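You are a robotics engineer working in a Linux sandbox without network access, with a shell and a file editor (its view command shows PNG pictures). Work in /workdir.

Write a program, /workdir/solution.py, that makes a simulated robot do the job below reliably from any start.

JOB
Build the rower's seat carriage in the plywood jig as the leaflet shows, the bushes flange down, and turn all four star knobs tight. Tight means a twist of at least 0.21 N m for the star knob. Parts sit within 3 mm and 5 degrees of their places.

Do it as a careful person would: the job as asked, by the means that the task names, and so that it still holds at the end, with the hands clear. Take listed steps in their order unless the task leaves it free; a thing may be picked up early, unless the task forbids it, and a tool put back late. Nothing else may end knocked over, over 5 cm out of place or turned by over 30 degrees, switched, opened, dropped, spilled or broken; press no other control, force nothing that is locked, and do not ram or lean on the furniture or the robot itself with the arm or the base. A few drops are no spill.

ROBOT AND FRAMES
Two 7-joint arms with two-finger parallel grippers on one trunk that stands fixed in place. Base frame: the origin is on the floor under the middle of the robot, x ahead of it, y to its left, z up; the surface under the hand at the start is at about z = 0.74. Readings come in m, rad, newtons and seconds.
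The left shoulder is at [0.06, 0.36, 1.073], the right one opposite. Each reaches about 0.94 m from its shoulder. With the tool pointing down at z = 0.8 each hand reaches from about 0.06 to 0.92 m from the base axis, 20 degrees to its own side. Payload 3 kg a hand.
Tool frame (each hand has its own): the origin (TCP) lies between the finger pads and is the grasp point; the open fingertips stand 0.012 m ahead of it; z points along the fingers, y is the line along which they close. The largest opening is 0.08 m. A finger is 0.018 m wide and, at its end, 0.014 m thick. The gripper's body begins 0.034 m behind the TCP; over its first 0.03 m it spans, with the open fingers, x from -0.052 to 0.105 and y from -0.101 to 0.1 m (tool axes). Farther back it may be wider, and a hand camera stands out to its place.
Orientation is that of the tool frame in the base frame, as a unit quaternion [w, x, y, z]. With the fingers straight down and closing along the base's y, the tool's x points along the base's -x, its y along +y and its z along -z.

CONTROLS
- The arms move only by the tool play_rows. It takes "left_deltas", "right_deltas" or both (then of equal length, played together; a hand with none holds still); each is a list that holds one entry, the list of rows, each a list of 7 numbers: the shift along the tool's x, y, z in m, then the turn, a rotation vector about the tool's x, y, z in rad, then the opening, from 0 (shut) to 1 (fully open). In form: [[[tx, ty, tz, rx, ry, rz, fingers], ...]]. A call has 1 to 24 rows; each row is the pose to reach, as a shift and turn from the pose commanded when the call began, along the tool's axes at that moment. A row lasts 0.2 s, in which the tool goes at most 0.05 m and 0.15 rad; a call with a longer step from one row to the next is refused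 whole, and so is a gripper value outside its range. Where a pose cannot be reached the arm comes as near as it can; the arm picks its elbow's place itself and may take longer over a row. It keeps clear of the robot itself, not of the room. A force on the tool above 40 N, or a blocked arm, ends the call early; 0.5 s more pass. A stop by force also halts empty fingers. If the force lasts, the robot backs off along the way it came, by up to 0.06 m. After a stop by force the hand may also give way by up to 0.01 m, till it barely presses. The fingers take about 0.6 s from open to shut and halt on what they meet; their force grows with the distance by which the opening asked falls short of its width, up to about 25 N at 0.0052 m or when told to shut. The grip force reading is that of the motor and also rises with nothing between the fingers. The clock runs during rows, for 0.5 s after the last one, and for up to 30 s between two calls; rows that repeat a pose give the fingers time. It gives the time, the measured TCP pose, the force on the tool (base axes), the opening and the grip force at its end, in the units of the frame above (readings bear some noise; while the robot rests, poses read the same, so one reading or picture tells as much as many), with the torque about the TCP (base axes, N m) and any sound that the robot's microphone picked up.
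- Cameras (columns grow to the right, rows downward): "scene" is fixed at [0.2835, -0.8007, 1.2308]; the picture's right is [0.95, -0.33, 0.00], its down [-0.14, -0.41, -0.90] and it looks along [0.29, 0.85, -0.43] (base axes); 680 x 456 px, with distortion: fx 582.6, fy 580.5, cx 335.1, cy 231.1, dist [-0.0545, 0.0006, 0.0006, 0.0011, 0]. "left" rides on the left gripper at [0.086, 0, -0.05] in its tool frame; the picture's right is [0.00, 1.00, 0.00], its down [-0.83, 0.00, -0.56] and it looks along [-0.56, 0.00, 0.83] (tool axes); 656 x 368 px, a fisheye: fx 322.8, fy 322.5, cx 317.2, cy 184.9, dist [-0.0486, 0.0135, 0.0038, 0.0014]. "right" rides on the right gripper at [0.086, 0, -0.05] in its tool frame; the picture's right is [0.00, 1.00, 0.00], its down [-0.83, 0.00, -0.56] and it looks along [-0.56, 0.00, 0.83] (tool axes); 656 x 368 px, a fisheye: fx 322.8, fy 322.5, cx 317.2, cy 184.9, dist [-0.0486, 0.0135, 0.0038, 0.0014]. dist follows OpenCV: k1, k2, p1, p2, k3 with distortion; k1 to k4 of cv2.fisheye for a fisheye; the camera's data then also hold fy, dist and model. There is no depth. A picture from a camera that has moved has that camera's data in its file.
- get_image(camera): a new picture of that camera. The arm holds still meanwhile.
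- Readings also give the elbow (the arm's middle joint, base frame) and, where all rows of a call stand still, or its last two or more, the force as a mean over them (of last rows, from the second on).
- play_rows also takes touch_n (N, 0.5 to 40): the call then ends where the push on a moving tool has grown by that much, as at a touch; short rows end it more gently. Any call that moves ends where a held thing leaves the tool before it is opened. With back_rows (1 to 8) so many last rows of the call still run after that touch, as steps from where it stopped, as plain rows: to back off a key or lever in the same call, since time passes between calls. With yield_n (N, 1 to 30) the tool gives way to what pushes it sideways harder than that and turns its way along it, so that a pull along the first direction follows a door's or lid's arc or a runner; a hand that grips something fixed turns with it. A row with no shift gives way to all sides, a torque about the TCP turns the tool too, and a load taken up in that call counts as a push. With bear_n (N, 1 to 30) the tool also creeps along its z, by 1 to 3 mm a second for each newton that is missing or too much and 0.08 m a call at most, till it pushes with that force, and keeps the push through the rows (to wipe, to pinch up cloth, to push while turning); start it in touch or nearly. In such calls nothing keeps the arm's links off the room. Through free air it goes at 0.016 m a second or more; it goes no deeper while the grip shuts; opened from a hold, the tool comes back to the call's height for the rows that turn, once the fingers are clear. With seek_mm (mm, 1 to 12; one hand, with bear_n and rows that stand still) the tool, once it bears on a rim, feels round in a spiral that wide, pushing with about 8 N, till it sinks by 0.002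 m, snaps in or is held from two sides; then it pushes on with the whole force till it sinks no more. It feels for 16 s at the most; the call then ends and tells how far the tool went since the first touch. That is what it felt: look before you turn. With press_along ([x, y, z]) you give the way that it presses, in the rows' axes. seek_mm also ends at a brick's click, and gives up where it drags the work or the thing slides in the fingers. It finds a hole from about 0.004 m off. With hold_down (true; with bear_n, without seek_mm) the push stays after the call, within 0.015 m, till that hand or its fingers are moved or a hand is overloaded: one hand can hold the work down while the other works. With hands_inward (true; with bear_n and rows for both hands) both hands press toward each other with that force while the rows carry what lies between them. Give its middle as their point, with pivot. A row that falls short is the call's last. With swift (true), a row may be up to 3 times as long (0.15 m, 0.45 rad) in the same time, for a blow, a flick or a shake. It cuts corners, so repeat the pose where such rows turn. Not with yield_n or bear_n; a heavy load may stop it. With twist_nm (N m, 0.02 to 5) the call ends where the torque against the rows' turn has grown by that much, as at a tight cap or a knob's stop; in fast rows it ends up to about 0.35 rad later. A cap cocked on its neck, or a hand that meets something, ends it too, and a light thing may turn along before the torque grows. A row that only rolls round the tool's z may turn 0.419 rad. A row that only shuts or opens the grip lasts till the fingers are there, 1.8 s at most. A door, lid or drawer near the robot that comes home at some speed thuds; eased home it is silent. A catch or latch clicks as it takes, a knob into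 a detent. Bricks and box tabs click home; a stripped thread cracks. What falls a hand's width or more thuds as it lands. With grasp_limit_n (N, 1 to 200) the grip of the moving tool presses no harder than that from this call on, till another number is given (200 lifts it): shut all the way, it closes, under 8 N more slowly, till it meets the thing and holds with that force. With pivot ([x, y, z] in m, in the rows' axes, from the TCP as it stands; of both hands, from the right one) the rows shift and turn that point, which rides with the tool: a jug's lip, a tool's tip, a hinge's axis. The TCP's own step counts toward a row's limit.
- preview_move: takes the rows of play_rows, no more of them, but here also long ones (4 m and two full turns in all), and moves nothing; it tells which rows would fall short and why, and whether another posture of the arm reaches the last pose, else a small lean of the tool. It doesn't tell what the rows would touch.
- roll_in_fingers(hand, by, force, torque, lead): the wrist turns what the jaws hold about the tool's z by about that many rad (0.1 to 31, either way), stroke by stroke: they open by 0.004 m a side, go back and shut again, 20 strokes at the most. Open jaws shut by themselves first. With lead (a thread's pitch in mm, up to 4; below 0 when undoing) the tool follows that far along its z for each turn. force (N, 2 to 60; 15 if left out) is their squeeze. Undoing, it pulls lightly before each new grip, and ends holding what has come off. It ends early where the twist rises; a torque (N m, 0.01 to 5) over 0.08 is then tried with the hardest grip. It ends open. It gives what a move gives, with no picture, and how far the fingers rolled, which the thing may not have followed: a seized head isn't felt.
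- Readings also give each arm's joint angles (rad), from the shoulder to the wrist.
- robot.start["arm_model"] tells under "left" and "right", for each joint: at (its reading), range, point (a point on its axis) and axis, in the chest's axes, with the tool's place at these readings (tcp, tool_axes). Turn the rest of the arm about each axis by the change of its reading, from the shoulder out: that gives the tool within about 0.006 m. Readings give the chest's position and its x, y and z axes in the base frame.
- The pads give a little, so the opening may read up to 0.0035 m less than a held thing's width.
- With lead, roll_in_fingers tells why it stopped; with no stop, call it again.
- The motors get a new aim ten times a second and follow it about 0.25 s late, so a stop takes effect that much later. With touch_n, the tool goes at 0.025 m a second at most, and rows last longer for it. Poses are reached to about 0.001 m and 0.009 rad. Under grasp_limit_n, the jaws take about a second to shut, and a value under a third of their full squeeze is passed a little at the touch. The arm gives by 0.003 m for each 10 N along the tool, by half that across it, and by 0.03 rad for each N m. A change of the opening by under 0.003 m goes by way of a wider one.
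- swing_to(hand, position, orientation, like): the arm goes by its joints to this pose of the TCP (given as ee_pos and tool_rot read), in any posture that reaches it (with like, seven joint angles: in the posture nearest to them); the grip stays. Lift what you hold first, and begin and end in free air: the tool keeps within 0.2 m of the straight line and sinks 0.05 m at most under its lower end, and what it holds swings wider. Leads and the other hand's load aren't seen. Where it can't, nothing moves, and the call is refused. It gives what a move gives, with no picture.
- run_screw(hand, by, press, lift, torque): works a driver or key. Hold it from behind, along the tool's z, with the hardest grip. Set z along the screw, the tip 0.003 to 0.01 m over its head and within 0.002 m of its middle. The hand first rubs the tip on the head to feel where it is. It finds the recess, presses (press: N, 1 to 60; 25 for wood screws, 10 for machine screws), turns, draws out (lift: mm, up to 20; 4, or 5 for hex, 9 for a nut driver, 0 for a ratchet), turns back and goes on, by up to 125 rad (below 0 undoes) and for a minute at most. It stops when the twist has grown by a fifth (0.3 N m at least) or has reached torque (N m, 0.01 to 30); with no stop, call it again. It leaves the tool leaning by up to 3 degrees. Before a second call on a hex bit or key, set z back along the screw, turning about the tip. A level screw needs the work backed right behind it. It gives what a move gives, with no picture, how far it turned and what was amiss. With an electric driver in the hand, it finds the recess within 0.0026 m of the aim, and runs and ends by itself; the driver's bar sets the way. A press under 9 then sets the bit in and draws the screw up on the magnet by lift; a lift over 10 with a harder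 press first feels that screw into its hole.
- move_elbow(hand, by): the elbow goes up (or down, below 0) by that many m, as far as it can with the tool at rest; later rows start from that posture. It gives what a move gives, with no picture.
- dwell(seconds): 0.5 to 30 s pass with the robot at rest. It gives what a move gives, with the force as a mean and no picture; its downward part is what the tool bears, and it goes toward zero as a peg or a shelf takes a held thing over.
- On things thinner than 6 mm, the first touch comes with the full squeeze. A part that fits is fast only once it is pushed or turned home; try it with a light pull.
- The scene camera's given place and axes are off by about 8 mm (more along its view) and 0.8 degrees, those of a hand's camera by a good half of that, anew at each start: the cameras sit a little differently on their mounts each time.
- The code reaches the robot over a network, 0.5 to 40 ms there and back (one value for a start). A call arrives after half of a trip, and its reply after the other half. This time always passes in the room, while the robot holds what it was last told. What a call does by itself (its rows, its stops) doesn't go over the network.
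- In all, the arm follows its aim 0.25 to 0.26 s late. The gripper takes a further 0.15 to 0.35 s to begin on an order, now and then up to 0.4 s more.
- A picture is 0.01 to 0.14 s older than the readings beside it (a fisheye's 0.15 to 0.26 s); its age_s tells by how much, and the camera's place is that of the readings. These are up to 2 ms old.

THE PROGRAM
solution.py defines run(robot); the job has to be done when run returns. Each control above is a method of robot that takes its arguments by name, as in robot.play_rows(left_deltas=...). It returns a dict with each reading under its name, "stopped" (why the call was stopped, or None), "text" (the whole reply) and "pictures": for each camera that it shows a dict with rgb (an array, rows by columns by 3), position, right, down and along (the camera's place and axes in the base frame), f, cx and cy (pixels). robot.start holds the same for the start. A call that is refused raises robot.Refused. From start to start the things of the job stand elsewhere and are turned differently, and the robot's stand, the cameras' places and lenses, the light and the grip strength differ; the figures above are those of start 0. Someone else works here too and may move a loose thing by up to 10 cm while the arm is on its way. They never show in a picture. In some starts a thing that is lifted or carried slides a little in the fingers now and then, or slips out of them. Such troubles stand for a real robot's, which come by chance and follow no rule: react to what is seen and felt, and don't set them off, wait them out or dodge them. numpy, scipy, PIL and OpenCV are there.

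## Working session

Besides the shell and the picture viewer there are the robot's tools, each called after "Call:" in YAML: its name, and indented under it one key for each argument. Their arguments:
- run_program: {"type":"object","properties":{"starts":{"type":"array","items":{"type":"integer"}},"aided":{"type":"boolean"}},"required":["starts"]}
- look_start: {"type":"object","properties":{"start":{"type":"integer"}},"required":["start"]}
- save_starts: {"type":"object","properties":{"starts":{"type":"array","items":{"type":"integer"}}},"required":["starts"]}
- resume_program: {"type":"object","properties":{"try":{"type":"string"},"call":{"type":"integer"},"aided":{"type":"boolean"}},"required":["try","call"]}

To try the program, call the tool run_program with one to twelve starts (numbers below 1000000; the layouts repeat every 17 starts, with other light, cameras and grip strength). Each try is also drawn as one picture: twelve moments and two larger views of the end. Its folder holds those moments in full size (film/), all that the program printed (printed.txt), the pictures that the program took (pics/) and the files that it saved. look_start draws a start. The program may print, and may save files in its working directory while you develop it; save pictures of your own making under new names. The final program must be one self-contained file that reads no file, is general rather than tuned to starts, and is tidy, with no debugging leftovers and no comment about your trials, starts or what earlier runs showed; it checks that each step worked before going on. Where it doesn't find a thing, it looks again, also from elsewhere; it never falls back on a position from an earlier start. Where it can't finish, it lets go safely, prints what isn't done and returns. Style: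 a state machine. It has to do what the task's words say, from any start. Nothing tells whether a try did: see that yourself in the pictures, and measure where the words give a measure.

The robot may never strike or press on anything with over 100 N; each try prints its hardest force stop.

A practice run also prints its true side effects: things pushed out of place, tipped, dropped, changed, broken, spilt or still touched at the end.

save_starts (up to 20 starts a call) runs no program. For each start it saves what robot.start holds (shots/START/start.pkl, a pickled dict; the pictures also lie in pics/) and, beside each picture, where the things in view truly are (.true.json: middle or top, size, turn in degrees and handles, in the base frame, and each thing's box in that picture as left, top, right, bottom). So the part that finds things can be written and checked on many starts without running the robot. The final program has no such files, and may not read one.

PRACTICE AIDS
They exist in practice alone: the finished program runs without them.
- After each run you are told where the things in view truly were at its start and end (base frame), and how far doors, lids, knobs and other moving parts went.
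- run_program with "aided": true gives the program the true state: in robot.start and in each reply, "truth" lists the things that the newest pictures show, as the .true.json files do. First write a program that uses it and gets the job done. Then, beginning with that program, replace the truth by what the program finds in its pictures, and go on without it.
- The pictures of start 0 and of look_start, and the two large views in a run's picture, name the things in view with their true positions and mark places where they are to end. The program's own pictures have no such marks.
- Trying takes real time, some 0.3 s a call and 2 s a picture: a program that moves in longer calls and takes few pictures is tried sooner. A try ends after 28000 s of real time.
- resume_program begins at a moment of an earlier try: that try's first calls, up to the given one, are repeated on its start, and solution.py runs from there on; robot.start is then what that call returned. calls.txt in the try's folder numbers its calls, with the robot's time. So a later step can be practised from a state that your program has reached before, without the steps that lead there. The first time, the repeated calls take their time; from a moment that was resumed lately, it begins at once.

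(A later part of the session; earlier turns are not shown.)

```bash
cd /workdir; cat src/m7*.py | head -c 29000
```

```text
# ---------------------------------------------------------------------------------------------
# The job

TIGHTENING_TORQUE, PROOF_TORQUE = 0.32, 0.25
MOST_STEPS, MOST_TROUBLES, MOST_MISSES = 260, 20, 4


class Job:
    """The state machine. Each state is a method that returns the next one, or None at the end."""

    def __init__(self, robot):
        self.arms = [Arm(robot, hand) for hand in HANDS]
        self.scene = Scene()
        self.planner = Planner(self.scene, self.arms)
        self.slots = leaflet_steps()
        self.pick = self.slot = self.seat = None
        self.troubles = self.surveys = self.misses = 0

    def run(self):
        state = self.find_jig
        for _ in range(MOST_STEPS):
            state = self.attempt(state)
            if state is None or self.troubles >= MOST_TROUBLES:
                break
        self.finish()

    def attempt(self, state):
        try:
            return state()
        except Trouble as trouble:
            print(f"In {state.__name__}: {trouble}.")
            self.troubles += 1
            return self.recover

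    def finish(self):
        """Puts down what is still held, takes the hands away and reports."""
        self.attempt(self.withdraw)
        for _ in range(2):
            if self.arm.load:
                self.attempt(self.set_down)
        self.attempt(self.leave)
        undone = [slot.kind.name for slot in self.slots if not slot.done]
        print("Not done: " + ", ".join(undone) + "." if undone else "The seat carriage is built.")

    # Helpers

    def due(self):
        """The slots of the leaflet's present step that are not done."""
        undone = [slot for slot in self.slots if not slot.done]
        return [slot for slot in undone if slot.kind is undone[0].kind]

    def empty_slots(self, kind):
        return [slot for slot in self.slots if slot.kind is kind and not slot.part]

    def can_travel(self, arm, goal):
        return arm is not self.arm or self.planner.route(arm, goal) is not None

    def travel(self, arm, goal):
        """Takes an arm to a pose, after the other one has made way."""
        if arm is not self.arm:
            self.travel(self.arm, self.arm.park)
            self.arm = arm
        arm.raise_elbow()
        route = self.planner.route(arm, goal)
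        try:
            if route is None:
                raise Trouble(f"the {arm.hand} arm has no clear way to {goal.p.round(3)}")
            arm.move(*route)
        except Trouble:
            if arm.holds_load or not arm.load:
                self.planner.failures.append((arm, goal))
            raise

    def view_from(self, arm, poses):
        """A list with the view from the first of the poses that the arm gets to, or an empty one."""
        pose = first(pose for pose in islice(poses, 3) if self.can_travel(arm, pose))
        if pose is None:
            return []
        self.travel(arm, pose)
        return [arm.look()]

    def load_slid(self):
        """Looks how the part sits in the fingers, and tells whether it has slid there."""
        arm = self.arm
        view = arm.look()
        part = carried(arm.load, view.tool)
        fit(part, [view], [0.003, 0.0003, 0.003, 0.005, 0.08, 0.01], reaches=(12, 8, 5, 3, 2, 1.5), axes=view.tool.R)
        seen = view.tool.inverse() @ part.pose
        TRACE('load', (seen.apply(part.shape.middle) - arm.load.middle) * 1000, turn_vector(seen.R @ arm.load.pose.R.T), match(part, [view]), arm.load.strays(seen) * 1000)
        slid = arm.load.strays(seen) > 0.004
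        if slid:
            arm.load.pose = seen
        return slid

    def withdraw(self):
        """Lifts the hand gently, clear of the studs if it is among them; what is stuck is let go."""
        arm = self.arm
        among_studs = self.scene.jig and np.linalg.norm((arm.aim.p - self.scene.jig.pose.p)[:2]) < 0.15
        above = arm.aim.moved(np.clip(TABLE_Z + 0.15 - arm.aim.p[2], 0, 0.15 if among_studs else 0.06) * Z)
        if arm.holds_load and not arm.feel(above, 10):
            return
        if not arm.asked:
            arm.open_to(arm.opening + 0.01)
        arm.feel(above, 10)

    def leave(self):
        self.travel(self.arm, self.arm.park)

    # States

    def find_jig(self):
        """Looks for the jig from one place after another."""
        for arm in self.arms:
            arm.move(arm.park)
        for x, y in ((0.62, 0.04), (0.62, 0.16), (0.62, -0.08), (0.72, 0.04), (0.52, 0.04)):
            views = self.view_from(self.arm, self.planner.vantages(self.arm, np.array([x, y, TABLE_Z]), 0, 0.32))
            self.scene.search(JIG, JIG.rests, [(tile, views) for tile in tiles((x, y), 0.18, 0.24)], views, LIKELY)
            if self.scene.jig:
                return self.calibrate
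        raise Trouble("the jig is not to be seen")

    def calibrate(self):
        """Finds how each camera sits on its mount, and the jig's exact place, from views all round it."""
        jig = self.scene.jig
        for arm in sorted(self.arms, key=lambda arm: arm is not self.arm):
            side, views = SIDE[arm.hand], []
            for yaw, pitch, x, y in ((0, 0.3, 0, 0), (0, 0, -0.02, 0.09), (0, 0, -0.02, -0.07), (0, -0.25, 0, 0),
                                     (0.8, 0.1, -0.02, 0.02), (-0.8, 0.1, 0, 0), (-1.6, 0, 0, 0),
                                     (-1.6, 0.1, -0.09, 0), (-2.4, 0.3, 0, 0), (-3.1, 0.35, 0, 0)):
                R = tool_down(side * yaw, pitch)
                pose = Pose(jig.pose.p + (x, side * y, 0.025) - R @ CAMERA_MOUNT.apply(0.225 * Z), R)
                views += self.view_from(arm, [pose] if self.planner.reaches(arm, [pose]) else [])
            arm.camera.error = Pose(np.zeros(3))
            fit(jig, views, [0.01, 0.01, 0.001, 1e-4, 1e-4, 0.05], reaches=(20, 14, 10, 6, 4, 3, 2, 2, 1.5, 1.5),
                camera=arm.camera)
            TRACE('jig', jig.pose.p, turn_vector(jig.pose.R), match(jig, views), len(views))
            if match(jig, views)[0] < LIKELY:
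                raise Trouble("the jig doesn't look the same from all sides")
        jig.mounted = True
        return self.survey

    def survey(self):
        """Looks over the whole table, each time from somewhat other places."""
        centre, views = self.scene.jig.pose.p, []
        shift = 0.03 * np.array([-(self.surveys % 2), (self.surveys + 1) % 3 - 1, 0])
        self.surveys += 1
        for arm in sorted(self.arms, key=lambda arm: arm is not self.arm):
            for row, y in enumerate((0.09, 0.27, 0.43)):
                for x in (0.07, -0.1, -0.27)[::(-1) ** row]:
                    poses = (Pose(centre + shift + (x - back, SIDE[arm.hand] * y, 0.25), tool_down(0, pitch))
                             for pitch, back in ((0.25, 0), (0.1, 0.03), (0, 0.06), (0, 0.1)))
                    views += self.view_from(arm, (pose for pose in poses if self.planner.reaches(arm, [pose])))
        self.scene.follow_jig(views)
        for slot in self.due():
            part = self.scene.at_slot(slot, best_views(views, centre[None], 6)[0])
            TRACE('slot', slot.kind.name, (part.pose.p - self.scene.jig.pose.apply(slot.place)) * 1000, part.score)
            self.scene.enter(slot, part)
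        self.scene.update(views, centre + 0.015 * X, 0.36, 0.555)
        TRACE('survey', len(views), *[(t.kind.name, t.middle, t.score) for t in self.scene.things if t.score < 0.5 or t.pose.R[2, 2] < 0.9999], 'missing', [k.name for k in FIXTURES + PARTS if self.scene.missing(k)])
        return self.choose

    def choose(self):
        """Decides what to do next."""
        slots = self.due()
        if not slots:
            return None
        self.slot = first(slot for slot in slots if slot.part)
        if self.slot:
            return self.regrip
        self.pick = self.rescue() or first(self.next_pick(slots, margins) for margins in (ROOMY, TIGHT))
        if self.pick:
            return self.approach
        print(f"No {slots[0].kind.name} can be picked as things stand.")
        self.planner.failures.clear()
        self.misses += 1
        return self.survey if self.misses < MOST_MISSES else None

    def rescue(self):
        """A pick that moves a knob away while the carriage doesn't wall it in yet."""
        carriage, slots = Body(FINISHED_CARRIAGE, self.scene.jig.pose), self.empty_slots(KNOB)
        knobs = [knob for knob in self.scene.loose(KNOB) if self.empty_slots(COVER) and carriage.gap(knob, 0.1) < 0.1
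                 and not self.planner.direct(knob, slots, extra=[carriage])]
        return first(self.planner.detour(knob, slots, margins) for margins in (ROOMY, TIGHT) for knob in knobs)

    def next_pick(self, slots, margins):
        """A pick that fills one of the slots, else one that sets a part up again or clears its neighbourhood."""
        things = sorted(self.scene.loose(slots[0].kind), key=lambda thing: np.linalg.norm(thing.middle - self.arm.aim.p))
        neighbours = [other for thing in things for kind in PARTS for other in self.scene.loose(kind)
                      if other not in things and thing.gap(other, 0.08) < 0.08]
        return first(chain((self.planner.direct(thing, slots, margins) for thing in things),
                           (self.planner.detour(thing, self.empty_slots(thing.kind), margins) for thing in things + neighbours)))

    def approach(self):
        """Looks at the chosen thing from close by, and plans again with what shows."""
        arm, thing, tool = self.pick.arm, self.pick.thing, self.pick.grip.tool
        yaw = arm.kinematics.yaw_and_lean(tool)[0]
        views = self.view_from(arm, self.planner.vantages(arm, thing.anchor, yaw + 0.7 * np.sign(-0.8 * SIDE[arm.hand] - yaw)))
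        self.travel(arm, tool.backed(0.06))
        views.append(arm.look())
        self.scene.update(views, thing.middle, 0.15, 0.15)
        TRACE('approach', thing.kind.name, thing.middle, thing.score, *[match(thing, [view], self.scene.others(thing))[0] for view in views])
        if self.scene.shown(thing, views[-1:]) and match(thing, views[-1:], self.scene.others(thing))[0] < 0.2:
            self.scene.update(views[-1:], thing.middle, 0.15, 0.15)
        if thing not in self.scene.things:
            print(f"The {thing.kind.name} is no longer where it was.")
            return self.survey if self.scene.missing(thing.kind) else self.choose
        self.pick = self.planner.again(self.pick)
        return self.grasp if self.pick else self.choose

    def grasp(self):
        """Takes the thing and lifts it off the table."""
        pick, arm, tool = self.pick, self.arm, self.pick.grip.tool
        arm.open_to(pick.opening)
        arm.move(tool.backed(0.05))
        touched = arm.feel(tool)
        if arm.distance_to(tool) > 0.004:
            self.planner.failures.append((arm, tool))
            raise Trouble(f"the hand didn't get to the {pick.thing.kind.name}")
        arm.settle(tool.backed(arm.distance_to(tool) + 0.001) if touched else tool)
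        error = (arm.pose.inverse() @ tool).p * (1, 0, 1)
        arm.shut()
        TRACE('grasp', arm.hand, arm.kinematics.yaw_and_lean(tool), 'margin', pick.margin, touched, error * 1000, arm.opening)
        if abs(arm.opening - pick.grip.width) > 0.004:
            self.planner.failures.append((arm, tool))
            raise Trouble(f"the fingers shut to {arm.opening:.3f} m, not on the {pick.thing.kind.name}")
        self.scene.things.remove(pick.thing)
        arm.load, arm.load_width = Thing.of(pick.thing.kind, pick.grip.load.pose.moved(error)), arm.opening
        if arm.feel(arm.aim.moved(0.03 * Z), 12):
            arm.open_to(pick.opening)
            raise Trouble(f"the {pick.thing.kind.name} doesn't come away")
        return self.carry

    def carry(self):
        """Takes the part over its slot, if its turn has come and the grip suits."""
        arm, slots = self.arm, self.due()
        plan = arm.load.kind is slots[0].kind and self.planner.mounting(arm, arm.load, arm.load_width, slots, self.slot)
        if not plan:
            return self.set_down
        self.slot, self.seat = plan
        self.travel(arm, self.seat.moved((STUD_TOP - self.slot.place[2] + 0.022) * Z))
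        return self.carry if self.load_slid() else self.mount

    def mount(self):
        """Lowers the part onto its stud or dowels, feeling for them if it doesn't slip on by itself."""
        arm, slot, seat = self.arm, self.slot, self.seat
        before = seat.moved((slot.entry + 0.006) * Z)
        if arm.feel(before):
            raise Trouble(f"the {slot.kind.name} met something above its place")
        arm.settle(before)
        arm.feel(seat.moved(-0.005 * Z))
        TRACE('felt', (arm.pose.p - seat.p) * 1000)
        if arm.pose.p[2] - seat.p[2] > 0.002:
            arm.seek()
            TRACE('sought', (arm.pose.p - seat.p) * 1000, arm.reply['stopped'] is not None)
        offset = arm.pose.p - seat.p
        if slot.kind is KNOB:
            if not 0.003 < offset[2] < 0.012 or np.linalg.norm(offset[:2]) > 0.003:
                raise Trouble("the knob doesn't sit on its stud")
            return self.tighten
        if offset[2] > 0.006:
            raise Trouble(f"the {slot.kind.name} doesn't go home")
        arm.open_to(arm.load_width + 0.01)
        return self.inspect

    def regrip(self):
        """Brings the open fingers down round a knob that is on its stud but not known to be tight."""
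        arm, knob, hold = self.arm, self.slot.part, KNOB.holds[0]
        tool = min((knob.pose @ symmetry @ hold.tool for symmetry in KNOB.symmetries), key=arm.strain)
        self.seat = tool.moved((self.scene.jig.pose.apply(self.slot.place)[2] - knob.pose.p[2]) * Z)
        self.travel(arm, tool.backed(0.05))
        arm.open_to(hold.width + 0.016)
        if arm.feel(tool):
            raise Trouble("the hand didn't get round the knob")
        arm.settle(tool)
        return self.tighten

    def tighten(self):
        """Screws the knob down, and proves it tight with a twist of its own."""
        arm = self.arm
        for _ in range(4):
            risen = arm.roll(TIGHTENING_TORQUE)
            TRACE('roll', (arm.pose.p - self.seat.p) * 1000, [l for l in arm.reply['text'].split('\n') if not l.startswith(('clock', 'left_', 'right_', 'chest', 'stops so')) and 'joints allow' not in l])
            if risen or arm.pose.p[2] < self.seat.p[2] - 0.004:
                break
        arm.shut()
        self.slot.tight = abs(arm.opening - KNOB.holds[0].width) < 0.005 and arm.twist(PROOF_TORQUE)
        TRACE('proof', arm.reply['stopped'], arm.reply[arm.hand + '_ft_torque'], arm.opening)
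        arm.open_to(0.04)
        if not self.slot.tight:
            raise Trouble("the knob doesn't get tight")
        return self.inspect

    def inspect(self):
        """Draws back from the slot and looks whether the part sits in it, in doubt from more sides."""
        arm, slot, jig = self.arm, self.slot, self.scene.jig
        arm.move(arm.aim.moved((jig.pose.p[2] + 0.13 - arm.aim.p[2]) * Z), step=0.015)
        arm.open_to(WIDEST)
        views = [arm.look()]
        for yaw in (0.5, -1.7, None):
            part = self.scene.at_slot(slot, views)
            TRACE('inspect', slot.kind.name, (part.pose.p - jig.pose.apply(slot.place)) * 1000, part.score)
            if yaw is None or part.score > SURE and np.linalg.norm(jig.pose.local(part.pose.p) - slot.place) < 0.003:
                break
            views += self.view_from(arm, self.planner.vantages(arm, part.middle, yaw * SIDE[arm.hand]))
        self.scene.enter(slot, part)
        if not slot.done:
            raise Trouble(f"the {slot.kind.name} is not in its place")
        self.planner.failures.clear()
        self.misses = 0
        return self.choose

    def set_down(self):
        """Stands the held part on a free spot, as fit for mounting as the grip allows, or else where it was."""
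        arm, kind = self.arm, self.arm.load.kind
        self.load_slid()
        spots = self.planner.free_spots(arm.aim.p, None)
        tools = chain(*(self.planner.put_downs(arm, arm.load, arm.load_width, up, spots, self.empty_slots(kind) if assured else None)
                        for up, assured in ways_to_stand(kind)))
        tool = first(tool for tool in islice(tools, 8) if self.can_travel(arm, tool.moved(0.03 * Z))) or self.pick.grip.tool
        TRACE('set down', kind.name, tool.p, arm.kinematics.yaw_and_lean(tool))
        self.travel(arm, tool.moved(0.03 * Z))
        arm.feel(tool.moved(-0.012 * Z), 3)
        TRACE('touched', (arm.pose.p - tool.p) * 1000)
        thing = carried(arm.load, arm.pose)
        self.scene.things.append(thing)
        arm.open_to(arm.load_width + 0.014)
        arm.move(arm.aim.backed(0.05), step=0.01)
        arm.open_to(WIDEST)
        self.scene.update([arm.look()], thing.middle, 0.06, 0.06)
        return self.choose

    def recover(self):
        """Gets the hand clear after a trouble, and takes up the work from what it then finds."""
        if not (self.scene.jig and self.scene.jig.mounted):
            self.scene.things.clear()
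            return self.find_jig
        self.withdraw()
        if self.arm.load:
            return self.set_down
        self.arm.open_to(WIDEST)
        return self.survey


def run(robot):
    Job(robot).run()
```

```bash
cd /workdir; cat src/m6*.py
```

```text
# ---------------------------------------------------------------------------------------------
# Planning

ROOMY, TIGHT = (0.012, 0.005, 0.002), (0.0, -0.002)
FINISHED_CARRIAGE = Shape(Solid(PLATE_OUTLINE, 0, 0.078, spacing=0.008),
                          *[Solid(circle(0.016, *at, corners=12), 0.078, 0.1, spacing=0.008) for at in STUDS])


def box(x0, x1, y0, y1, z0, z1):
    return Solid(rectangle(x0, x1, *sorted((y0, y1))), z0, z1, spacing=1.0)


WALLS = Shape(box(0.43, 0.6, -0.8, 0.8, -0.1, 1), box(-0.6, 0.6, 0.625, 0.8, -0.1, 1),
              box(-0.6, 0.6, -0.63, -0.9, -0.1, 0.05))
OTHER_ARM = {hand: Shape(box(-0.1, 0.46, -0.27 * side, -0.5 * side, 1.03, 1.5)) for hand, side in SIDE.items()}


@dataclass
class Grip:
    """Where the fingers shut on a thing, how it then sits in the tool's frame, and its width there."""
    tool: Pose
    load: Thing
    width: float
    back: float

    @property
    def awkwardness(self):
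        return self.tool.R[2, 2] + 0.003 * self.tool.R[0, 0] + 20 * self.back

    @property
    def fashion(self):
        """The same for all grips that hold the thing alike."""
        return (*self.load.pose.R.round(1).ravel(), *self.load.pose.p.round(2))


@dataclass
class Pick:
    """A grip that an arm can make, with the margin that the hand then keeps from other things."""
    arm: Arm
    thing: Thing
    grip: Grip
    margin: float
    for_mounting: bool

    @property
    def opening(self):
        return self.grip.width + 0.008 + self.margin


def first(options):
    return next(filter(None, options), None)


def hand_at(pose, opening):
    return Body(hand_shape(round(min(opening, WIDEST) * 1000)), pose)


def lowest(body):
    return body.pose.apply(body.shape.corners)[:, 2].min()


def carried(load, tool):
    return Thing.of(load.kind, tool @ load.pose)


def clear(body, obstacles, margin):
    return all(body.gap(obstacle, margin) >= margin for obstacle in obstacles)


def grips_on(thing, for_mounting):
    """The grips with level jaws that don't meet the thing's support, the least awkward first."""
    kind, floor, grips = thing.kind, lowest(thing) + 0.002, []
    holds = [hold for hold in kind.holds if hold.mounts or not for_mounting]
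    pitches, backs = ((0,), (0,)) if for_mounting else (np.radians(np.arange(-120, 121, 7.5)), (0, 0.004, 0.007))
    spin = np.arctan2(thing.pose.R[2, 1], thing.pose.R[2, 0]) if kind in ROUND else 0.0
    for symmetry, hold in product(kind.symmetries, holds):
        frame = thing.pose @ Pose(np.zeros(3), turn(spin * Z)) @ symmetry
        if abs((frame @ hold.tool).R[2, 1]) > 0.25:
            continue
        for pitch in pitches:
            deep = frame @ hold.tool @ Pose(np.zeros(3), turn(pitch * Y))
            if deep.R[2, 2] < -0.2:
                least = max(0, floor - lowest(hand_at(deep, hold.width))) / -deep.R[2, 2]
                for back in {max(least, back) for back in backs}:
                    if back < (0.003 if for_mounting else 0.0105):
                        tool = deep.backed(back)
                        grips.append(Grip(tool, Thing.of(kind, tool.inverse() @ frame), hold.width, back))
    return sorted(grips, key=lambda grip: grip.awkwardness)


def standing(load, width, up):
    """The load's pose when it stands on the origin with a direction up, or None if the hand is in the way."""
    level = Thing.of(load.kind, Pose(np.zeros(3), turn(swing(up, Z))))
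    pose = level.pose.moved(-level.middle * (1, 1, 0) - lowest(level) * Z)
    return pose if lowest(hand_at(pose @ load.pose.inverse(), width + 0.014)) > 0.0015 else None


def ways_to_stand(kind):
    """Directions to point up, the best first, each with whether the next step must be assured."""
    return [(up, assured) for ups in (kind.stands[:1], kind.stands[1:]) for assured in (True, False) for up in ups]


def one_of_each_fashion(picks):
    seen = set()
    for pick in picks:
        if (pick.arm, pick.grip.fashion) not in seen:
            seen.add((pick.arm, pick.grip.fashion))
            yield pick


class Planner:
    """Finds grips, places and routes that the arms can reach without touching anything."""

    def __init__(self, scene, arms):
        self.scene, self.arms = scene, arms
        self.failures = []

    def obstacles(self, arm, without=None):
        room = [Body(WALLS, self.scene.jig.pose)] if self.scene.jig else []
        return self.scene.others(without) + room + [Body(OTHER_ARM[arm.hand], Pose(np.zeros(3)))]

    def passes(self, arm, poses, angles=None):
        """Whether the arm can go through the poses with its links clear of all that is tall."""
        tall = [body for body in self.obstacles(arm) if body.shape.radius > 0.1]
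        for pose in poses:
            angles = arm.kinematics.solve(pose, angles)
            if angles is None:
                return False
            centres, radii = arm.kinematics.links(angles)
            if (centres[:, 2] - radii).min() < TABLE_Z + 0.01 \
                    or any((body.distance(centres) - radii).min() < 0.005 for body in tall):
                return False
        return True

    def reaches(self, arm, poses):
        """Whether the arm passes the poses, and has not failed above or at one of them just before."""
        failed = any(other is arm and np.linalg.norm((pose.p - goal.p)[:2]) < 0.015 and np.trace(pose.R.T @ goal.R) > 2.9
                     for other, goal in self.failures for pose in poses)
        return not failed and self.passes(arm, poses)

    def route(self, arm, goal):
        """Waypoints that rise, cross at the lowest safe height and come down at the goal, or None."""
        start, obstacles = arm.aim, self.obstacles(arm)
        opening = arm.opening if arm.load else WIDEST
        straightened = [tool_down(arm.kinematics.yaw_and_lean(pose)[0]) for pose in (start, goal)]

        def safe(a, b, margin, floor):
            bodies = (body for pose in arm.kinematics.line(a, b, 0.015)
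                      for body in [hand_at(pose, opening)] + ([carried(arm.load, pose)] if arm.load else []))
            return all(lowest(body) > TABLE_Z + floor and clear(body, obstacles, margin) for body in bodies)

        for (margin, floor), by_way_of, rise in product(((0.014, 0.058), (0.003, 0.003)), (None, (0.55, 0.2), (0.48, 0.3)),
                                                        (0, 0.09, 0.12, 0.15, 0.18, 0.22, 0.27)):
            stops = [pose.moved(max(0, TABLE_Z + rise - pose.p[2]) * Z) for pose in (start, goal)]
            if by_way_of:
                via = np.array([by_way_of[0], by_way_of[1] * SIDE[arm.hand], TABLE_Z + max(rise, 0.18)])
                stops[1:1] = [Pose(via, R) for R in (start.R, *straightened, goal.R)]
            legs = list(zip([start, *stops], [*stops, goal]))
            if all(safe(a, b, margin, floor) for a, b in legs[1:-1]) and safe(*legs[-1], margin / 3, 0.001) \
                    and self.passes(arm, [pose for leg in legs for pose in arm.kinematics.line(*leg)], arm.angles):
                return [b for a, b in legs if np.linalg.norm(a.p - b.p) + np.abs(a.R - b.R).max() > 1e-5]
        return None

    def vantages(self, arm, point, yaw, distance=0.23):
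        """Tool poses from which the arm's camera has the point before it, the nearest to a yaw first."""
        for away, pitch in product((0, 0.6, -0.6, 1.3, -1.3, 2.2, -2.2), (0.25, 0, -0.3, 0.6)):
            R = tool_down(yaw + away, pitch)
            pose = Pose(point - R @ CAMERA_MOUNT.apply(distance * Z), R)
            if self.reaches(arm, [pose]) and clear(hand_at(pose, WIDEST), self.obstacles(arm), 0.02):
                yield pose

    def picks(self, thing, grips, for_mounting, margins=ROOMY, arms=None, extra=()):
        """The picks that the arms can make of some grips, the roomiest first."""
        arms = arms or sorted(self.arms, key=lambda arm: np.linalg.norm(arm.park.p - thing.middle))
        for margin, arm in product(margins, arms):
            obstacles = [*self.obstacles(arm, thing), *extra]
            for grip in grips:
                pick, tool = Pick(arm, thing, grip, margin, for_mounting), grip.tool
                hands = (hand_at(tool.backed(back), pick.opening) for back in (0, 0.025, 0.05))
                if arm.kinematics.within_length(tool) and all(clear(hand, obstacles, margin) for hand in hands) \
                        and clear(hand_at(tool, pick.opening), [thing], 0.002) \
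                        and self.reaches(arm, [tool, tool.backed(0.06), tool.moved(0.06 * Z)]):
                    yield pick

    def again(self, pick):
        """The same pick on the thing as it is now known, or None if it has become much tighter."""
        def change(grip):
            step = grip.tool.inverse() @ pick.grip.tool
            return np.linalg.norm(step.p) + 0.1 * np.linalg.norm(turn_vector(step.R))

        margins = (*ROOMY, *TIGHT, -0.003)
        margins = margins[:margins.index(pick.margin) + 2]
        grips = [grip for grip in sorted(grips_on(pick.thing, pick.for_mounting), key=change)[:3] if change(grip) < 0.03]
        return first(first(self.picks(pick.thing, [grip], pick.for_mounting, margins, [pick.arm])) for grip in grips)

    def mounting(self, arm, load, width, slots, favourite=None, without=None):
        """A slot and the tool's pose with the load seated in it, or None."""
        slots = sorted(slots, key=lambda slot: (slot is not favourite, -SIDE[arm.hand] * slot.place[1] - slot.place[0]))
        obstacles = self.obstacles(arm, without)
        strays = [thing for thing in self.scene.others(without) if thing.kind in PARTS and not thing.mounted]
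        for margin, slot in product(ROOMY[1:], slots):
            place = self.scene.jig.pose @ Pose(slot.place)
            seats = [place @ symmetry @ load.pose.inverse() for symmetry in load.kind.symmetries]
            for seat in sorted(seats, key=arm.strain) if clear(Thing.of(load.kind, place), strays, 0.001) else ():
                if seat.R[2, 2] < -0.97 and self.reaches(arm, [seat, seat.moved(0.09 * Z)]) \
                        and clear(hand_at(seat, width + 0.01), obstacles, margin):
                    return slot, seat
        return None

    def direct(self, thing, slots, margins=ROOMY, extra=()):
        """A pick after which the same grip can mount the thing, or None."""
        picks = one_of_each_fashion(self.picks(thing, grips_on(thing, True), True, margins, extra=extra))
        return first(pick for pick in islice(picks, 30)
                     if self.mounting(pick.arm, pick.grip.load, pick.grip.width, slots, without=thing))

    def free_spots(self, near, without):
        """Spots on the bare table before the robot, away from all else, the handiest first."""
        spots = np.array([[x, y, TABLE_Z] for x, y in product(np.arange(0.42, 0.76, 0.04), np.arange(-0.4, 0.41, 0.04))])
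        room = np.min([thing.distance(spots + 0.01 * Z) for thing in self.scene.others(without)], axis=0)
        spots, room = spots[room > 0.045], room[room > 0.045]
        cost = (np.linalg.norm(spots[:, :2] - (0.52, 0), axis=1) + 0.4 * np.linalg.norm(spots - near, axis=1)
                - 4 * np.minimum(room, 0.12))
        chosen = []
        for spot in spots[cost.argsort()]:
            if all(np.linalg.norm(spot - other) > 0.06 for other in [near * (1, 1, 0) + TABLE_Z * Z, *chosen]):
                chosen.append(spot)
        return chosen[:16]

    def handy(self, thing, slots):
        """Whether the thing can be mounted from where it is or, if it lies, be set upright."""
        if thing.pose.R[2, 2] > 0.99:
            carriage = [Body(FINISHED_CARRIAGE, self.scene.jig.pose)] if thing.kind is KNOB else []
            return self.direct(thing, slots, extra=carriage) is not None
        return any(self.picks(thing, [grip for grip in grips_on(thing, False) if standing(grip.load, grip.width, Z)], False))

    def put_downs(self, arm, load, width, up, spots, slots=None, without=None):
        """Tool poses that stand the load on a spot. With slots, it must then be handy for them."""
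        stand = standing(load, width, up)
        obstacles = self.obstacles(arm, without)
        for spot in spots if stand else ():
            tools = [Pose(spot, turn(yaw * Z)) @ stand @ load.pose.inverse() for yaw in np.arange(16) * FULL / 16]
            tools = (tool for tool in sorted(tools, key=arm.strain)
                     if clear(carried(load, tool), obstacles, 0.02)
                     and all(clear(hand_at(tool.backed(back), width + 0.014), obstacles, 0.012) for back in (0, 0.05))
                     and self.reaches(arm, [tool, tool.backed(0.05), tool.moved(0.1 * Z)]))
            for tool in islice(tools, 1 if load.kind in ROUND and up is Z else 3):
                if slots is None or self.handy(carried(load, tool), slots):
                    yield tool

    def detour(self, thing, slots, margins):
        """A pick after which the thing can be put down in a better way or place, or None."""
        spots, grips = self.free_spots(thing.middle, thing), grips_on(thing, False)
        for up, assured in ways_to_stand(thing.kind):
            picks = self.picks(thing, [grip for grip in grips if standing(grip.load, grip.width, up)], False, margins)
            for pick in islice(one_of_each_fashion(picks), 8):
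                if any(self.put_downs(pick.arm, pick.grip.load, pick.grip.width, up, spots, slots if assured else None, thing)):
                    return pick
        return None
```

```bash
cd /workdir; cat src/m3*.py src/m4*.py
```

```text
# ---------------------------------------------------------------------------------------------
# Seeing

CAMERA_MOUNT = Pose(np.array([0.086, 0.0, -0.05]), turn(-0.5934 * Y) @ turn(QUARTER * Z))


class Camera:
    """A hand camera: how it sits on its mount, and which colour it gives the grey table."""

    def __init__(self):
        self.error = Pose(np.zeros(3))
        self.greys = []

    def grey(self, rgb):
        if len(self.greys) < 5:
            pixels = rgb[8:280:4, 60:-60:4].reshape(-1, 3)
            brightness = pixels.mean(1)
            plain = np.ptp(pixels, axis=1) < 0.25 * brightness
            plain &= brightness > 0.6 * np.median(brightness)
            self.greys.append(np.median(pixels[plain] if plain.sum() > 100 else pixels, axis=0))
        return np.median(self.greys, axis=0).astype(np.float32)


class View:
    """One picture of a hand camera, with the maps that the matching reads."""

    def __init__(self, picture, camera, tcp, opening):
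        self.camera = camera
        axes = np.array([picture["right"], picture["down"], picture["along"]]).T
        axes = Rotation.from_matrix(axes).as_matrix()
        self.tool = Pose(tcp, axes @ CAMERA_MOUNT.R.T)
        self.hand = Body(hand_shape(round(opening * 1000)), self.tool)
        self.focal = np.array([picture["f"], picture["fy"]])
        self.centre = np.array([picture["cx"], picture["cy"]])
        self.distortion = np.array(picture["dist"])
        rgb = picture["rgb"].astype(np.float32)
        self.colour = cv2.GaussianBlur(rgb / camera.grey(rgb), (0, 0), 0.7)

    @property
    def pose(self):
        return self.tool @ CAMERA_MOUNT @ self.camera.error

    def project(self, points, pose=None):
        local = (pose or self.pose).local(points)
        across = np.hypot(local[..., 0], local[..., 1]) + 1e-12
        angle = np.minimum(np.arctan2(across, local[..., 2]), 1.4)
        square, k = angle * angle, self.distortion
        bent = angle * (1 + square * (k[0] + square * (k[1] + square * (k[2] + square * k[3]))))
        return local[..., :2] * (bent / across)[..., None] * self.focal + self.centre

    def linearise(self, points):
        """Pixels of the points, and how they move with each axis of the base frame."""
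        pixels = self.project(points + 1e-4 * np.vstack([np.zeros(3), np.eye(3)])[:, None])
        return pixels[0], (pixels[1:] - pixels[0]).transpose(1, 2, 0) * 1e4

    @staticmethod
    def read(image, pixels):
        columns = np.clip(pixels[..., 0] + 0.5, 0, image.shape[1] - 1).astype(np.intp)
        rows = np.clip(pixels[..., 1] + 0.5, 0, image.shape[0] - 1).astype(np.intp)
        return image[rows, columns]

    @cached_property
    def usable(self):
        """The pixels inside the lens's circle and off the fingers."""
        mask = np.zeros(self.colour.shape[:2], np.uint8)
        cv2.circle(mask, tuple(map(int, self.centre)), int(1.0 * self.focal[0]), 1, -1)
        for finger in self.hand.shape.solids[:4]:
            pixels = self.project(self.tool.apply(finger.corners)).astype(np.int32)
            cv2.fillConvexPoly(mask, cv2.convexHull(pixels), 0)
        return cv2.erode(mask, np.ones((7, 7), np.uint8), borderValue=0) > 0

    @cached_property
    def grain(self):
        """Each pixel's edge direction as a complex number of twice its angle, 1 long if sharp."""
        dx, dy = (cv2.Sobel(self.colour, -1, a, 1 - a, scale=0.125) for a in (1, 0))
        xx, yy, xy = (cv2.GaussianBlur(product.mean(2), (0, 0), 0.7)
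                      for product in (dx * dx, dy * dy, dx * dy))
        floor = 0.012 ** 2 + 3 * np.median(xx + yy)
        return ((xx - yy + 2j * xy) / (xx + yy + floor) * self.usable).astype(np.complex64)

    @cached_property
    def coarse_grain(self):
        wide = cv2.GaussianBlur(self.grain.real, (0, 0), 3) + 1j * cv2.GaussianBlur(self.grain.imag, (0, 0), 3)
        return wide / np.maximum(np.abs(wide), 0.4)

    @cached_property
    def paints(self):
        """Each pixel's paints, as bits."""
        red, green, blue = np.moveaxis(self.colour + 0.03, 2, 0)
        level = (red + green + blue) / 3
        is_red = (red > 1.7 * green) & (red > 1.5 * blue)
        is_blue = (blue > 1.7 * red) & (blue > 0.25)
        black = (level < 0.66) & (red < 1.35 * blue) & (blue < 1.6 * red)
        wood = (red > 1.5 * blue) & ~is_red
        pale = (level > 0.3) & ~(is_red | is_blue)
        near_edge = cv2.dilate((np.abs(self.grain) > 0.5).astype(np.uint8), np.ones((17, 17), np.uint8)) > 0
        grey = pale & ~wood
        return (RED * is_red + BLUE * is_blue + BLACK * black + WOOD * wood + PALE * pale + GREY * grey
                + NEAR_EDGE * near_edge + BARE * (grey & ~near_edge)).astype(np.uint8)

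    def painted(self, points, paints):
        """Which points are in view, and which of those show their paint."""
        pixels = self.project(points)
        shown = self.read(self.usable, pixels)
        return shown, shown & (self.read(self.paints, pixels) & paints == paints)

    def hidden(self, points, bodies):
        """Which points lie behind one of the bodies."""
        eye = self.pose.p
        hidden = np.zeros(len(points), bool)
        rays = unit(points - eye)
        for body in bodies:
            offset = body.middle - eye
            near = np.flatnonzero(offset @ offset - (rays @ offset) ** 2 < (body.shape.radius + 0.002) ** 2)
            if len(near):
                hidden[near] |= body.shape.hides(body.pose.local(points[near]), body.pose.local(eye), 0.0005)
        return hidden

    def outline(self, body, others=()):
        """The body's edges as this view should show them, or None if too little shows."""
        points, tangents, weights = body.shape.edges_seen(body.pose.local(self.pose.p))
        points, tangents = body.pose.apply(points), tangents @ body.pose.R.T
        pixels, slopes = self.linearise(points)
        along = np.einsum("nij,nj->ni", slopes, tangents)
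        weights = weights * np.linalg.norm(along, axis=1) / np.linalg.norm(slopes, axis=(1, 2))
        shown = self.read(self.usable, pixels) & ~self.hidden(points, others)
        share = weights[shown].sum() / (weights.sum() + 1e-9)
        if share < 0.3:
            return None
        return Outline(points[shown], pixels[shown], slopes[shown], unit(along[shown, ::-1] * [1, -1]),
                       weights[shown] / weights[shown].sum(), share)

    def edge_offsets(self, outline, reach):
        """For each point of an outline, the way in pixels to the edge across it, and its strength."""
        steps = np.arange(-reach - 1, reach + 1.1, 0.5)
        pixels = (outline.pixels[:, None] + steps[:, None] * outline.normals[:, None]).astype(np.float32)
        profile = cv2.remap(self.colour, pixels[..., 0], pixels[..., 1], cv2.INTER_LINEAR)
        slope = np.sqrt(((profile[:, 2:] - profile[:, :-2]) ** 2).mean(2))
        before, here, after = slope[:, :-2], slope[:, 1:-1], slope[:, 2:]
        strength = here ** 2 / (here ** 2 + 0.02 ** 2) * ((here >= before) & (here > after))
        best = (strength * here ** 0.3 * np.exp(-0.5 * (steps[2:-2] / (0.7 * reach)) ** 2)).argmax(1)
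        before, here, after, strength = (a[np.arange(len(best)), best] for a in (before, here, after, strength))
        fraction = np.clip((before - after) / (2 * np.minimum(before - 2 * here + after, -1e-9)), -0.5, 0.5)
        return steps[2:-2][best] + 0.5 * fraction, strength


@dataclass
class Outline:
    points: np.ndarray
    pixels: np.ndarray
    slopes: np.ndarray
    normals: np.ndarray
    weights: np.ndarray
    share: float

    def agreement(self, grain, shifts):
        """How well the picture's edges follow the outline, for each shift of the body."""
        pixels = self.pixels + np.einsum("nij,sj->sni", self.slopes, shifts, optimize=True)
        expected = self.weights * (self.normals[:, 0] - 1j * self.normals[:, 1]) ** 2
        return (View.read(grain, pixels) @ expected).real


def paint_share(views, points, paints):
    """The share of the sightings of a set of points (the last axis but one) that show their paint."""
    shown, right = np.sum([view.painted(points, paints) for view in views], axis=(0, -1))
    return right / np.maximum(shown, 1)


def match(thing, views, others=(), shifts=np.zeros((1, 3)), coarse=False):
    """A score up to 1 for the thing at each shift from its pose, by its edges and its paints."""
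    total, weight = np.zeros(len(shifts)), 0.0
    points = thing.pose.apply(thing.kind.swatch)
    for view in views:
        outline = view.outline(thing, others)
        if outline is None:
            continue
        score = outline.agreement(view.coarse_grain if coarse else view.grain, shifts)
        if len(shifts) == 1:
            free = ~view.hidden(points, others)
            shown, right = view.painted(points[free] + shifts, thing.kind.paints[free])
            score = score * min(1, 0.2 + 1.2 * (right.sum() + 0.1) / (shown.sum() + 0.1))
        total += outline.share ** 2 * score
        weight += outline.share ** 2
    return total / max(weight, 0.4)


def fit(body, views, freedom, others=(), reaches=(5, 3, 2, 1.5), axes=np.eye(3), camera=None):
    """Moves the body, and the camera on its mount if given, till the edges meet the pictures'.

    The freedom is how far the body is expected to be off: three shifts and three turns about its
    middle, along the axes.
    """
    stiffness = np.diag(1 / np.r_[freedom, np.repeat([0.005, 0.01], 3) if camera else np.full(6, 1e-9)] ** 2)
    moved = np.zeros(12)
    for reach in reaches:
        rows, offsets, weights = [], [], []
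        for view in views:
            outline = view.outline(body, others)
            if outline is None:
                continue
            offset, strength = view.edge_offsets(outline, reach)
            pull = np.einsum("ni,nij->nj", outline.normals, outline.slopes)
            eye = view.pose
            rows.append(np.hstack([pull @ axes, np.cross(outline.points - body.middle, pull) @ axes,
                                   -pull @ eye.R, -np.cross(outline.points - eye.p, pull) @ eye.R]))
            offsets.append(offset)
            weights.append(strength * outline.weights * len(offset))
        if not rows:
            return
        rows, offsets, weights = np.vstack(rows), np.concatenate(offsets), np.concatenate(weights)
        step = np.zeros(12)
        for scale in (reach, 0.5 * reach, 0.3 * reach, 0.3 * reach):
            robust = weights / (1 + ((offsets - rows @ step) / scale) ** 2) ** 2
            step = np.linalg.solve(rows.T @ (rows * robust[:, None]) + stiffness,
                                   rows.T @ (robust * offsets) - stiffness @ moved)
        moved += step
        body.pose = body.pose.turned(axes @ step[3:6], body.middle).moved(axes @ step[:3])
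        if camera:
            camera.error = camera.error @ Pose(step[6:9], turn(step[9:]))


def best_views(views, points, count):
    """For each point, the views that show it from nearest by."""
    remoteness = np.full((len(points), len(views)), np.inf)
    for i, view in enumerate(views):
        pixels = view.project(points)
        off_centre = (((pixels - view.centre) / view.focal) ** 2).sum(1)
        distance = np.linalg.norm(view.pose.p - points, axis=1) * (1 + 0.4 * off_centre)
        remoteness[:, i] = np.where(view.read(view.usable, pixels), distance, np.inf)
    return [[views[i] for i in row.argsort()[:count] if row[i] < 0.7] for row in remoteness]
# ---------------------------------------------------------------------------------------------
# What stands where

TILE = 0.03
SURE, PRESENT, LIKELY, FAINT = 0.5, 0.36, 0.3, 0.15


def tiles(centre, half_x, half_y):
    xs, ys = (np.arange(-half, half + TILE / 2, TILE) for half in (half_x, half_y))
    return np.array([[centre[0] + x, centre[1] + y, TABLE_Z] for x, y in product(xs, ys)])


class Scene:
    """All that has been seen on the table, and the search for what is still missing."""

    def __init__(self):
        self.things = []

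    def of_kind(self, kind):
        return [thing for thing in self.things if thing.kind is kind]

    def missing(self, kind):
        return len(self.of_kind(kind)) < kind.count

    def loose(self, kind):
        return [thing for thing in self.of_kind(kind) if not thing.mounted]

    @property
    def jig(self):
        return next(iter(self.of_kind(JIG)), None)

    def others(self, thing):
        return [other for other in self.things if other is not thing]

    def support(self, spots):
        """The spots, raised to the top of the board or plate on which they lie."""
        spots = spots.copy()
        for thing in self.things:
            if thing.kind in (JIG, PEG_BOARD, PLATE_REST, COVER) \
                    and np.linalg.norm(thing.middle - spots[0]) < 0.25:
                for solid in thing.shape.solids[:2 if thing.kind is JIG else 1]:
                    local = thing.pose.local(spots)
                    local[:, 2] = solid.z1
                    over = solid.distance(local) < 0.001
                    spots[over, 2] = np.maximum(spots[over, 2], thing.pose.apply(local[over])[:, 2])
        return spots

    def guesses(self, kind, rests, area):
        """The best pose for the kind on each tile that shows its paints."""
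        steps = np.linspace(-TILE / 2, TILE / 2, 6 if kind.large else 15, endpoint=False)
        pattern = np.array([[x, y, 0] for x, y in product(steps, repeat=2)])
        spacing = (0.008 if kind.large else 0.005) / kind.shape.radius
        for rest in rests:
            poses = [kind.resting(rest, yaw, np.zeros(3))
                     for yaw in np.linspace(0, rest.period, int(rest.period / spacing) + 1, endpoint=False)]
            swatches = np.array([pose.apply(kind.swatch) for pose in poses])
            for tile, views in area:
                spots = tile + pattern if kind in FIXTURES else self.support(tile + pattern)
                spots = spots[paint_share(views, spots[:, None] + swatches[0, :1], kind.paints[:1]) >= 0.5]
                for other in self.things:
                    if len(spots) and np.linalg.norm(other.middle - tile) < other.shape.radius + TILE:
                        spots = spots[other.distance(spots + swatches[0, 0] + 0.003 * Z) > 0.002]
                if not len(spots):
                    continue
                found = []
                for pose, share in zip(poses, paint_share(views, spots[:, None] + swatches[:, None], kind.paints)):
                    guess, shifts = Thing.of(kind, pose.moved(tile)), spots[share >= 0.75] - tile
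                    if len(shifts):
                        shifts = shifts[match(guess, views[:2], (), shifts, kind.large) > FAINT]
                    if len(shifts):
                        scores = match(guess, views, (), shifts, kind.large)
                        found.append(Thing(kind.shape, guess.pose.moved(shifts[scores.argmax()]), kind, scores.max()))
                if found:
                    yield max(found, key=lambda guess: guess.score)

    def measure(self, thing, views, reaches=(5, 3, 2, 1.5)):
        """Fits the thing to the views and scores it; it counts as level unless plainly tilted."""
        others = self.others(thing)
        views = best_views(views, thing.anchor[None], 6)[0]
        level = thing.kind in FIXTURES or thing.pose.R[2, 2] > 0.99999
        fit(thing, views, [0.004, 0.004, 1e-5, 1e-5, 1e-5, 0.1], others, reaches)
        thing.score = match(thing, views, others)[0]
        if thing.kind in FIXTURES:
            return
        for spin in (0, 0.35, -0.35) if thing.kind is KNOB and not level else (0,):
            free = Thing.of(thing.kind, thing.pose @ Pose(np.zeros(3), turn(spin * Z)))
            fit(free, views, [0.004, 0.004, 0.004, 0.15, 0.15, 0.15], others, reaches)
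            score = match(free, views, others)[0]
            if score > thing.score + 0.07 * level:
                thing.pose, thing.score = free.pose, score

    def add(self, thing, known=False):
        """Takes the thing in if one of its kind is missing and its room is free; a known one may be on a stud."""
        rivals = [other for other in self.things if not (known and other.mounted)]
        if self.missing(thing.kind) and all(thing.gap(other) > -0.003 for other in rivals):
            self.things.append(thing)

    def search(self, kind, rests, area, views, least):
        chosen = []
        for guess in sorted(self.guesses(kind, rests, area), key=lambda guess: -guess.score):
            alike = any(np.linalg.norm(guess.middle - other.middle) < 0.008
                        and guess.pose.R[:, 2] @ other.pose.R[:, 2] > 0.95 for other in chosen)
            if not alike and len(chosen) < 4 + 2 * kind.count:
                chosen.append(guess)
        for guess in chosen:
            self.measure(guess, views, (12, 8, 5, 3, 2, 1.5) if kind.large else (4, 3, 2, 1.5))
        for guess in sorted(chosen, key=lambda guess: -guess.score):
            if guess.score > least:
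                self.add(guess)

    def find(self, views, spots, doubtful):
        """Searches the tiles for all that is missing, first for what plainly stands upright."""
        area = [(tile, seen) for tile, seen in zip(spots, best_views(views, spots + 0.02 * Z, 4)) if seen]
        for kind in filter(self.missing, FIXTURES + PARTS):
            self.search(kind, kind.rests[:1], area, views, SURE)
        for thing in doubtful:
            if thing.score > LIKELY:
                self.add(thing, known=True)
        for kind in filter(self.missing, PARTS):
            self.search(kind, kind.rests, area, views, LIKELY)
        for thing in doubtful:
            if FAINT < thing.score <= LIKELY:
                self.add(thing, known=True)

    def update(self, views, centre, half_x, half_y):
        """Measures the loose things in an area anew, and searches it for those that are gone."""
        doubtful = []
        for thing in list(self.things):
            inside = np.all(np.abs(thing.middle - centre)[:2] < (half_x + 0.03, half_y + 0.03))
            if inside and not thing.mounted and self.shown(thing, views):
                self.measure(thing, views)
                if thing.score < SURE:
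                    self.things.remove(thing)
                    doubtful.append(thing)
        self.find(views, tiles(centre, half_x, half_y), doubtful)

    def shown(self, thing, views):
        outlines = [view.outline(thing, self.others(thing)) for view in best_views(views, thing.anchor[None], 6)[0]]
        return sum(outline.share ** 2 for outline in outlines if outline) > 0.6

    def follow_jig(self, views):
        """Moves the jig and all that is mounted in it, if the views show that it was pushed."""
        jig, others = self.jig, self.others(self.jig)
        views, seen = best_views(views, jig.anchor[None], 6)[0], Thing.of(JIG, jig.pose)
        fit(seen, views, [0.01, 0.01, 1e-5, 1e-5, 1e-5, 0.05], others, (14, 10, 6, 4, 3, 2, 1.5))
        TRACE('follow jig', (seen.pose.p - jig.pose.p) * 1000, jig.strays(seen.pose) * 1000, match(seen, views, others), match(jig, views, others))
        if jig.strays(seen.pose) > 0.0015 and match(seen, views, others) > match(jig, views, others):
            change = seen.pose @ jig.pose.inverse()
            for thing in self.things:
                if thing.mounted:
                    thing.pose = change @ thing.pose

    def at_slot(self, slot, views):
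        """What best fits the views as a part on the slot's stud or dowels, at any height."""
        place = self.jig.pose @ Pose(slot.place)
        others = [thing for thing in self.things if not self.is_at(thing, slot)]
        shifts = np.outer(np.arange(-0.002, slot.entry, 0.001), Z)
        parts = []
        for yaw in np.arange(0, FULL / 6, 0.15) if slot.kind is KNOB else (0,):
            part = Thing.of(slot.kind, place @ Pose(np.zeros(3), turn(yaw * Z)))
            part.pose = part.pose.moved(shifts[match(part, views, others, shifts).argmax()])
            fit(part, views, [0.0003, 0.0003, 0.002, 1e-5, 1e-5, 0.1], others)
            part.score = match(part, views, others)[0]
            parts.append(part)
        return max(parts, key=lambda part: part.score)

    def is_at(self, thing, slot):
        return thing.kind is slot.kind and np.linalg.norm((self.jig.pose.local(thing.pose.p) - slot.place)[:2]) < 0.005

    def enter(self, slot, part):
        """Notes what was seen at a slot. A part that isn't down stays loose, unless it is a knob on its thread."""
        self.things = [thing for thing in self.things if not self.is_at(thing, slot)]
        present = part.score > PRESENT
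        home = present and abs(self.jig.pose.local(part.pose.p)[2] - slot.place[2]) < 0.003
        part.mounted = home or (present and slot.kind is KNOB)
        slot.part, slot.tight = part if part.mounted else None, slot.tight and home
        if present:
            self.things.append(part)
```

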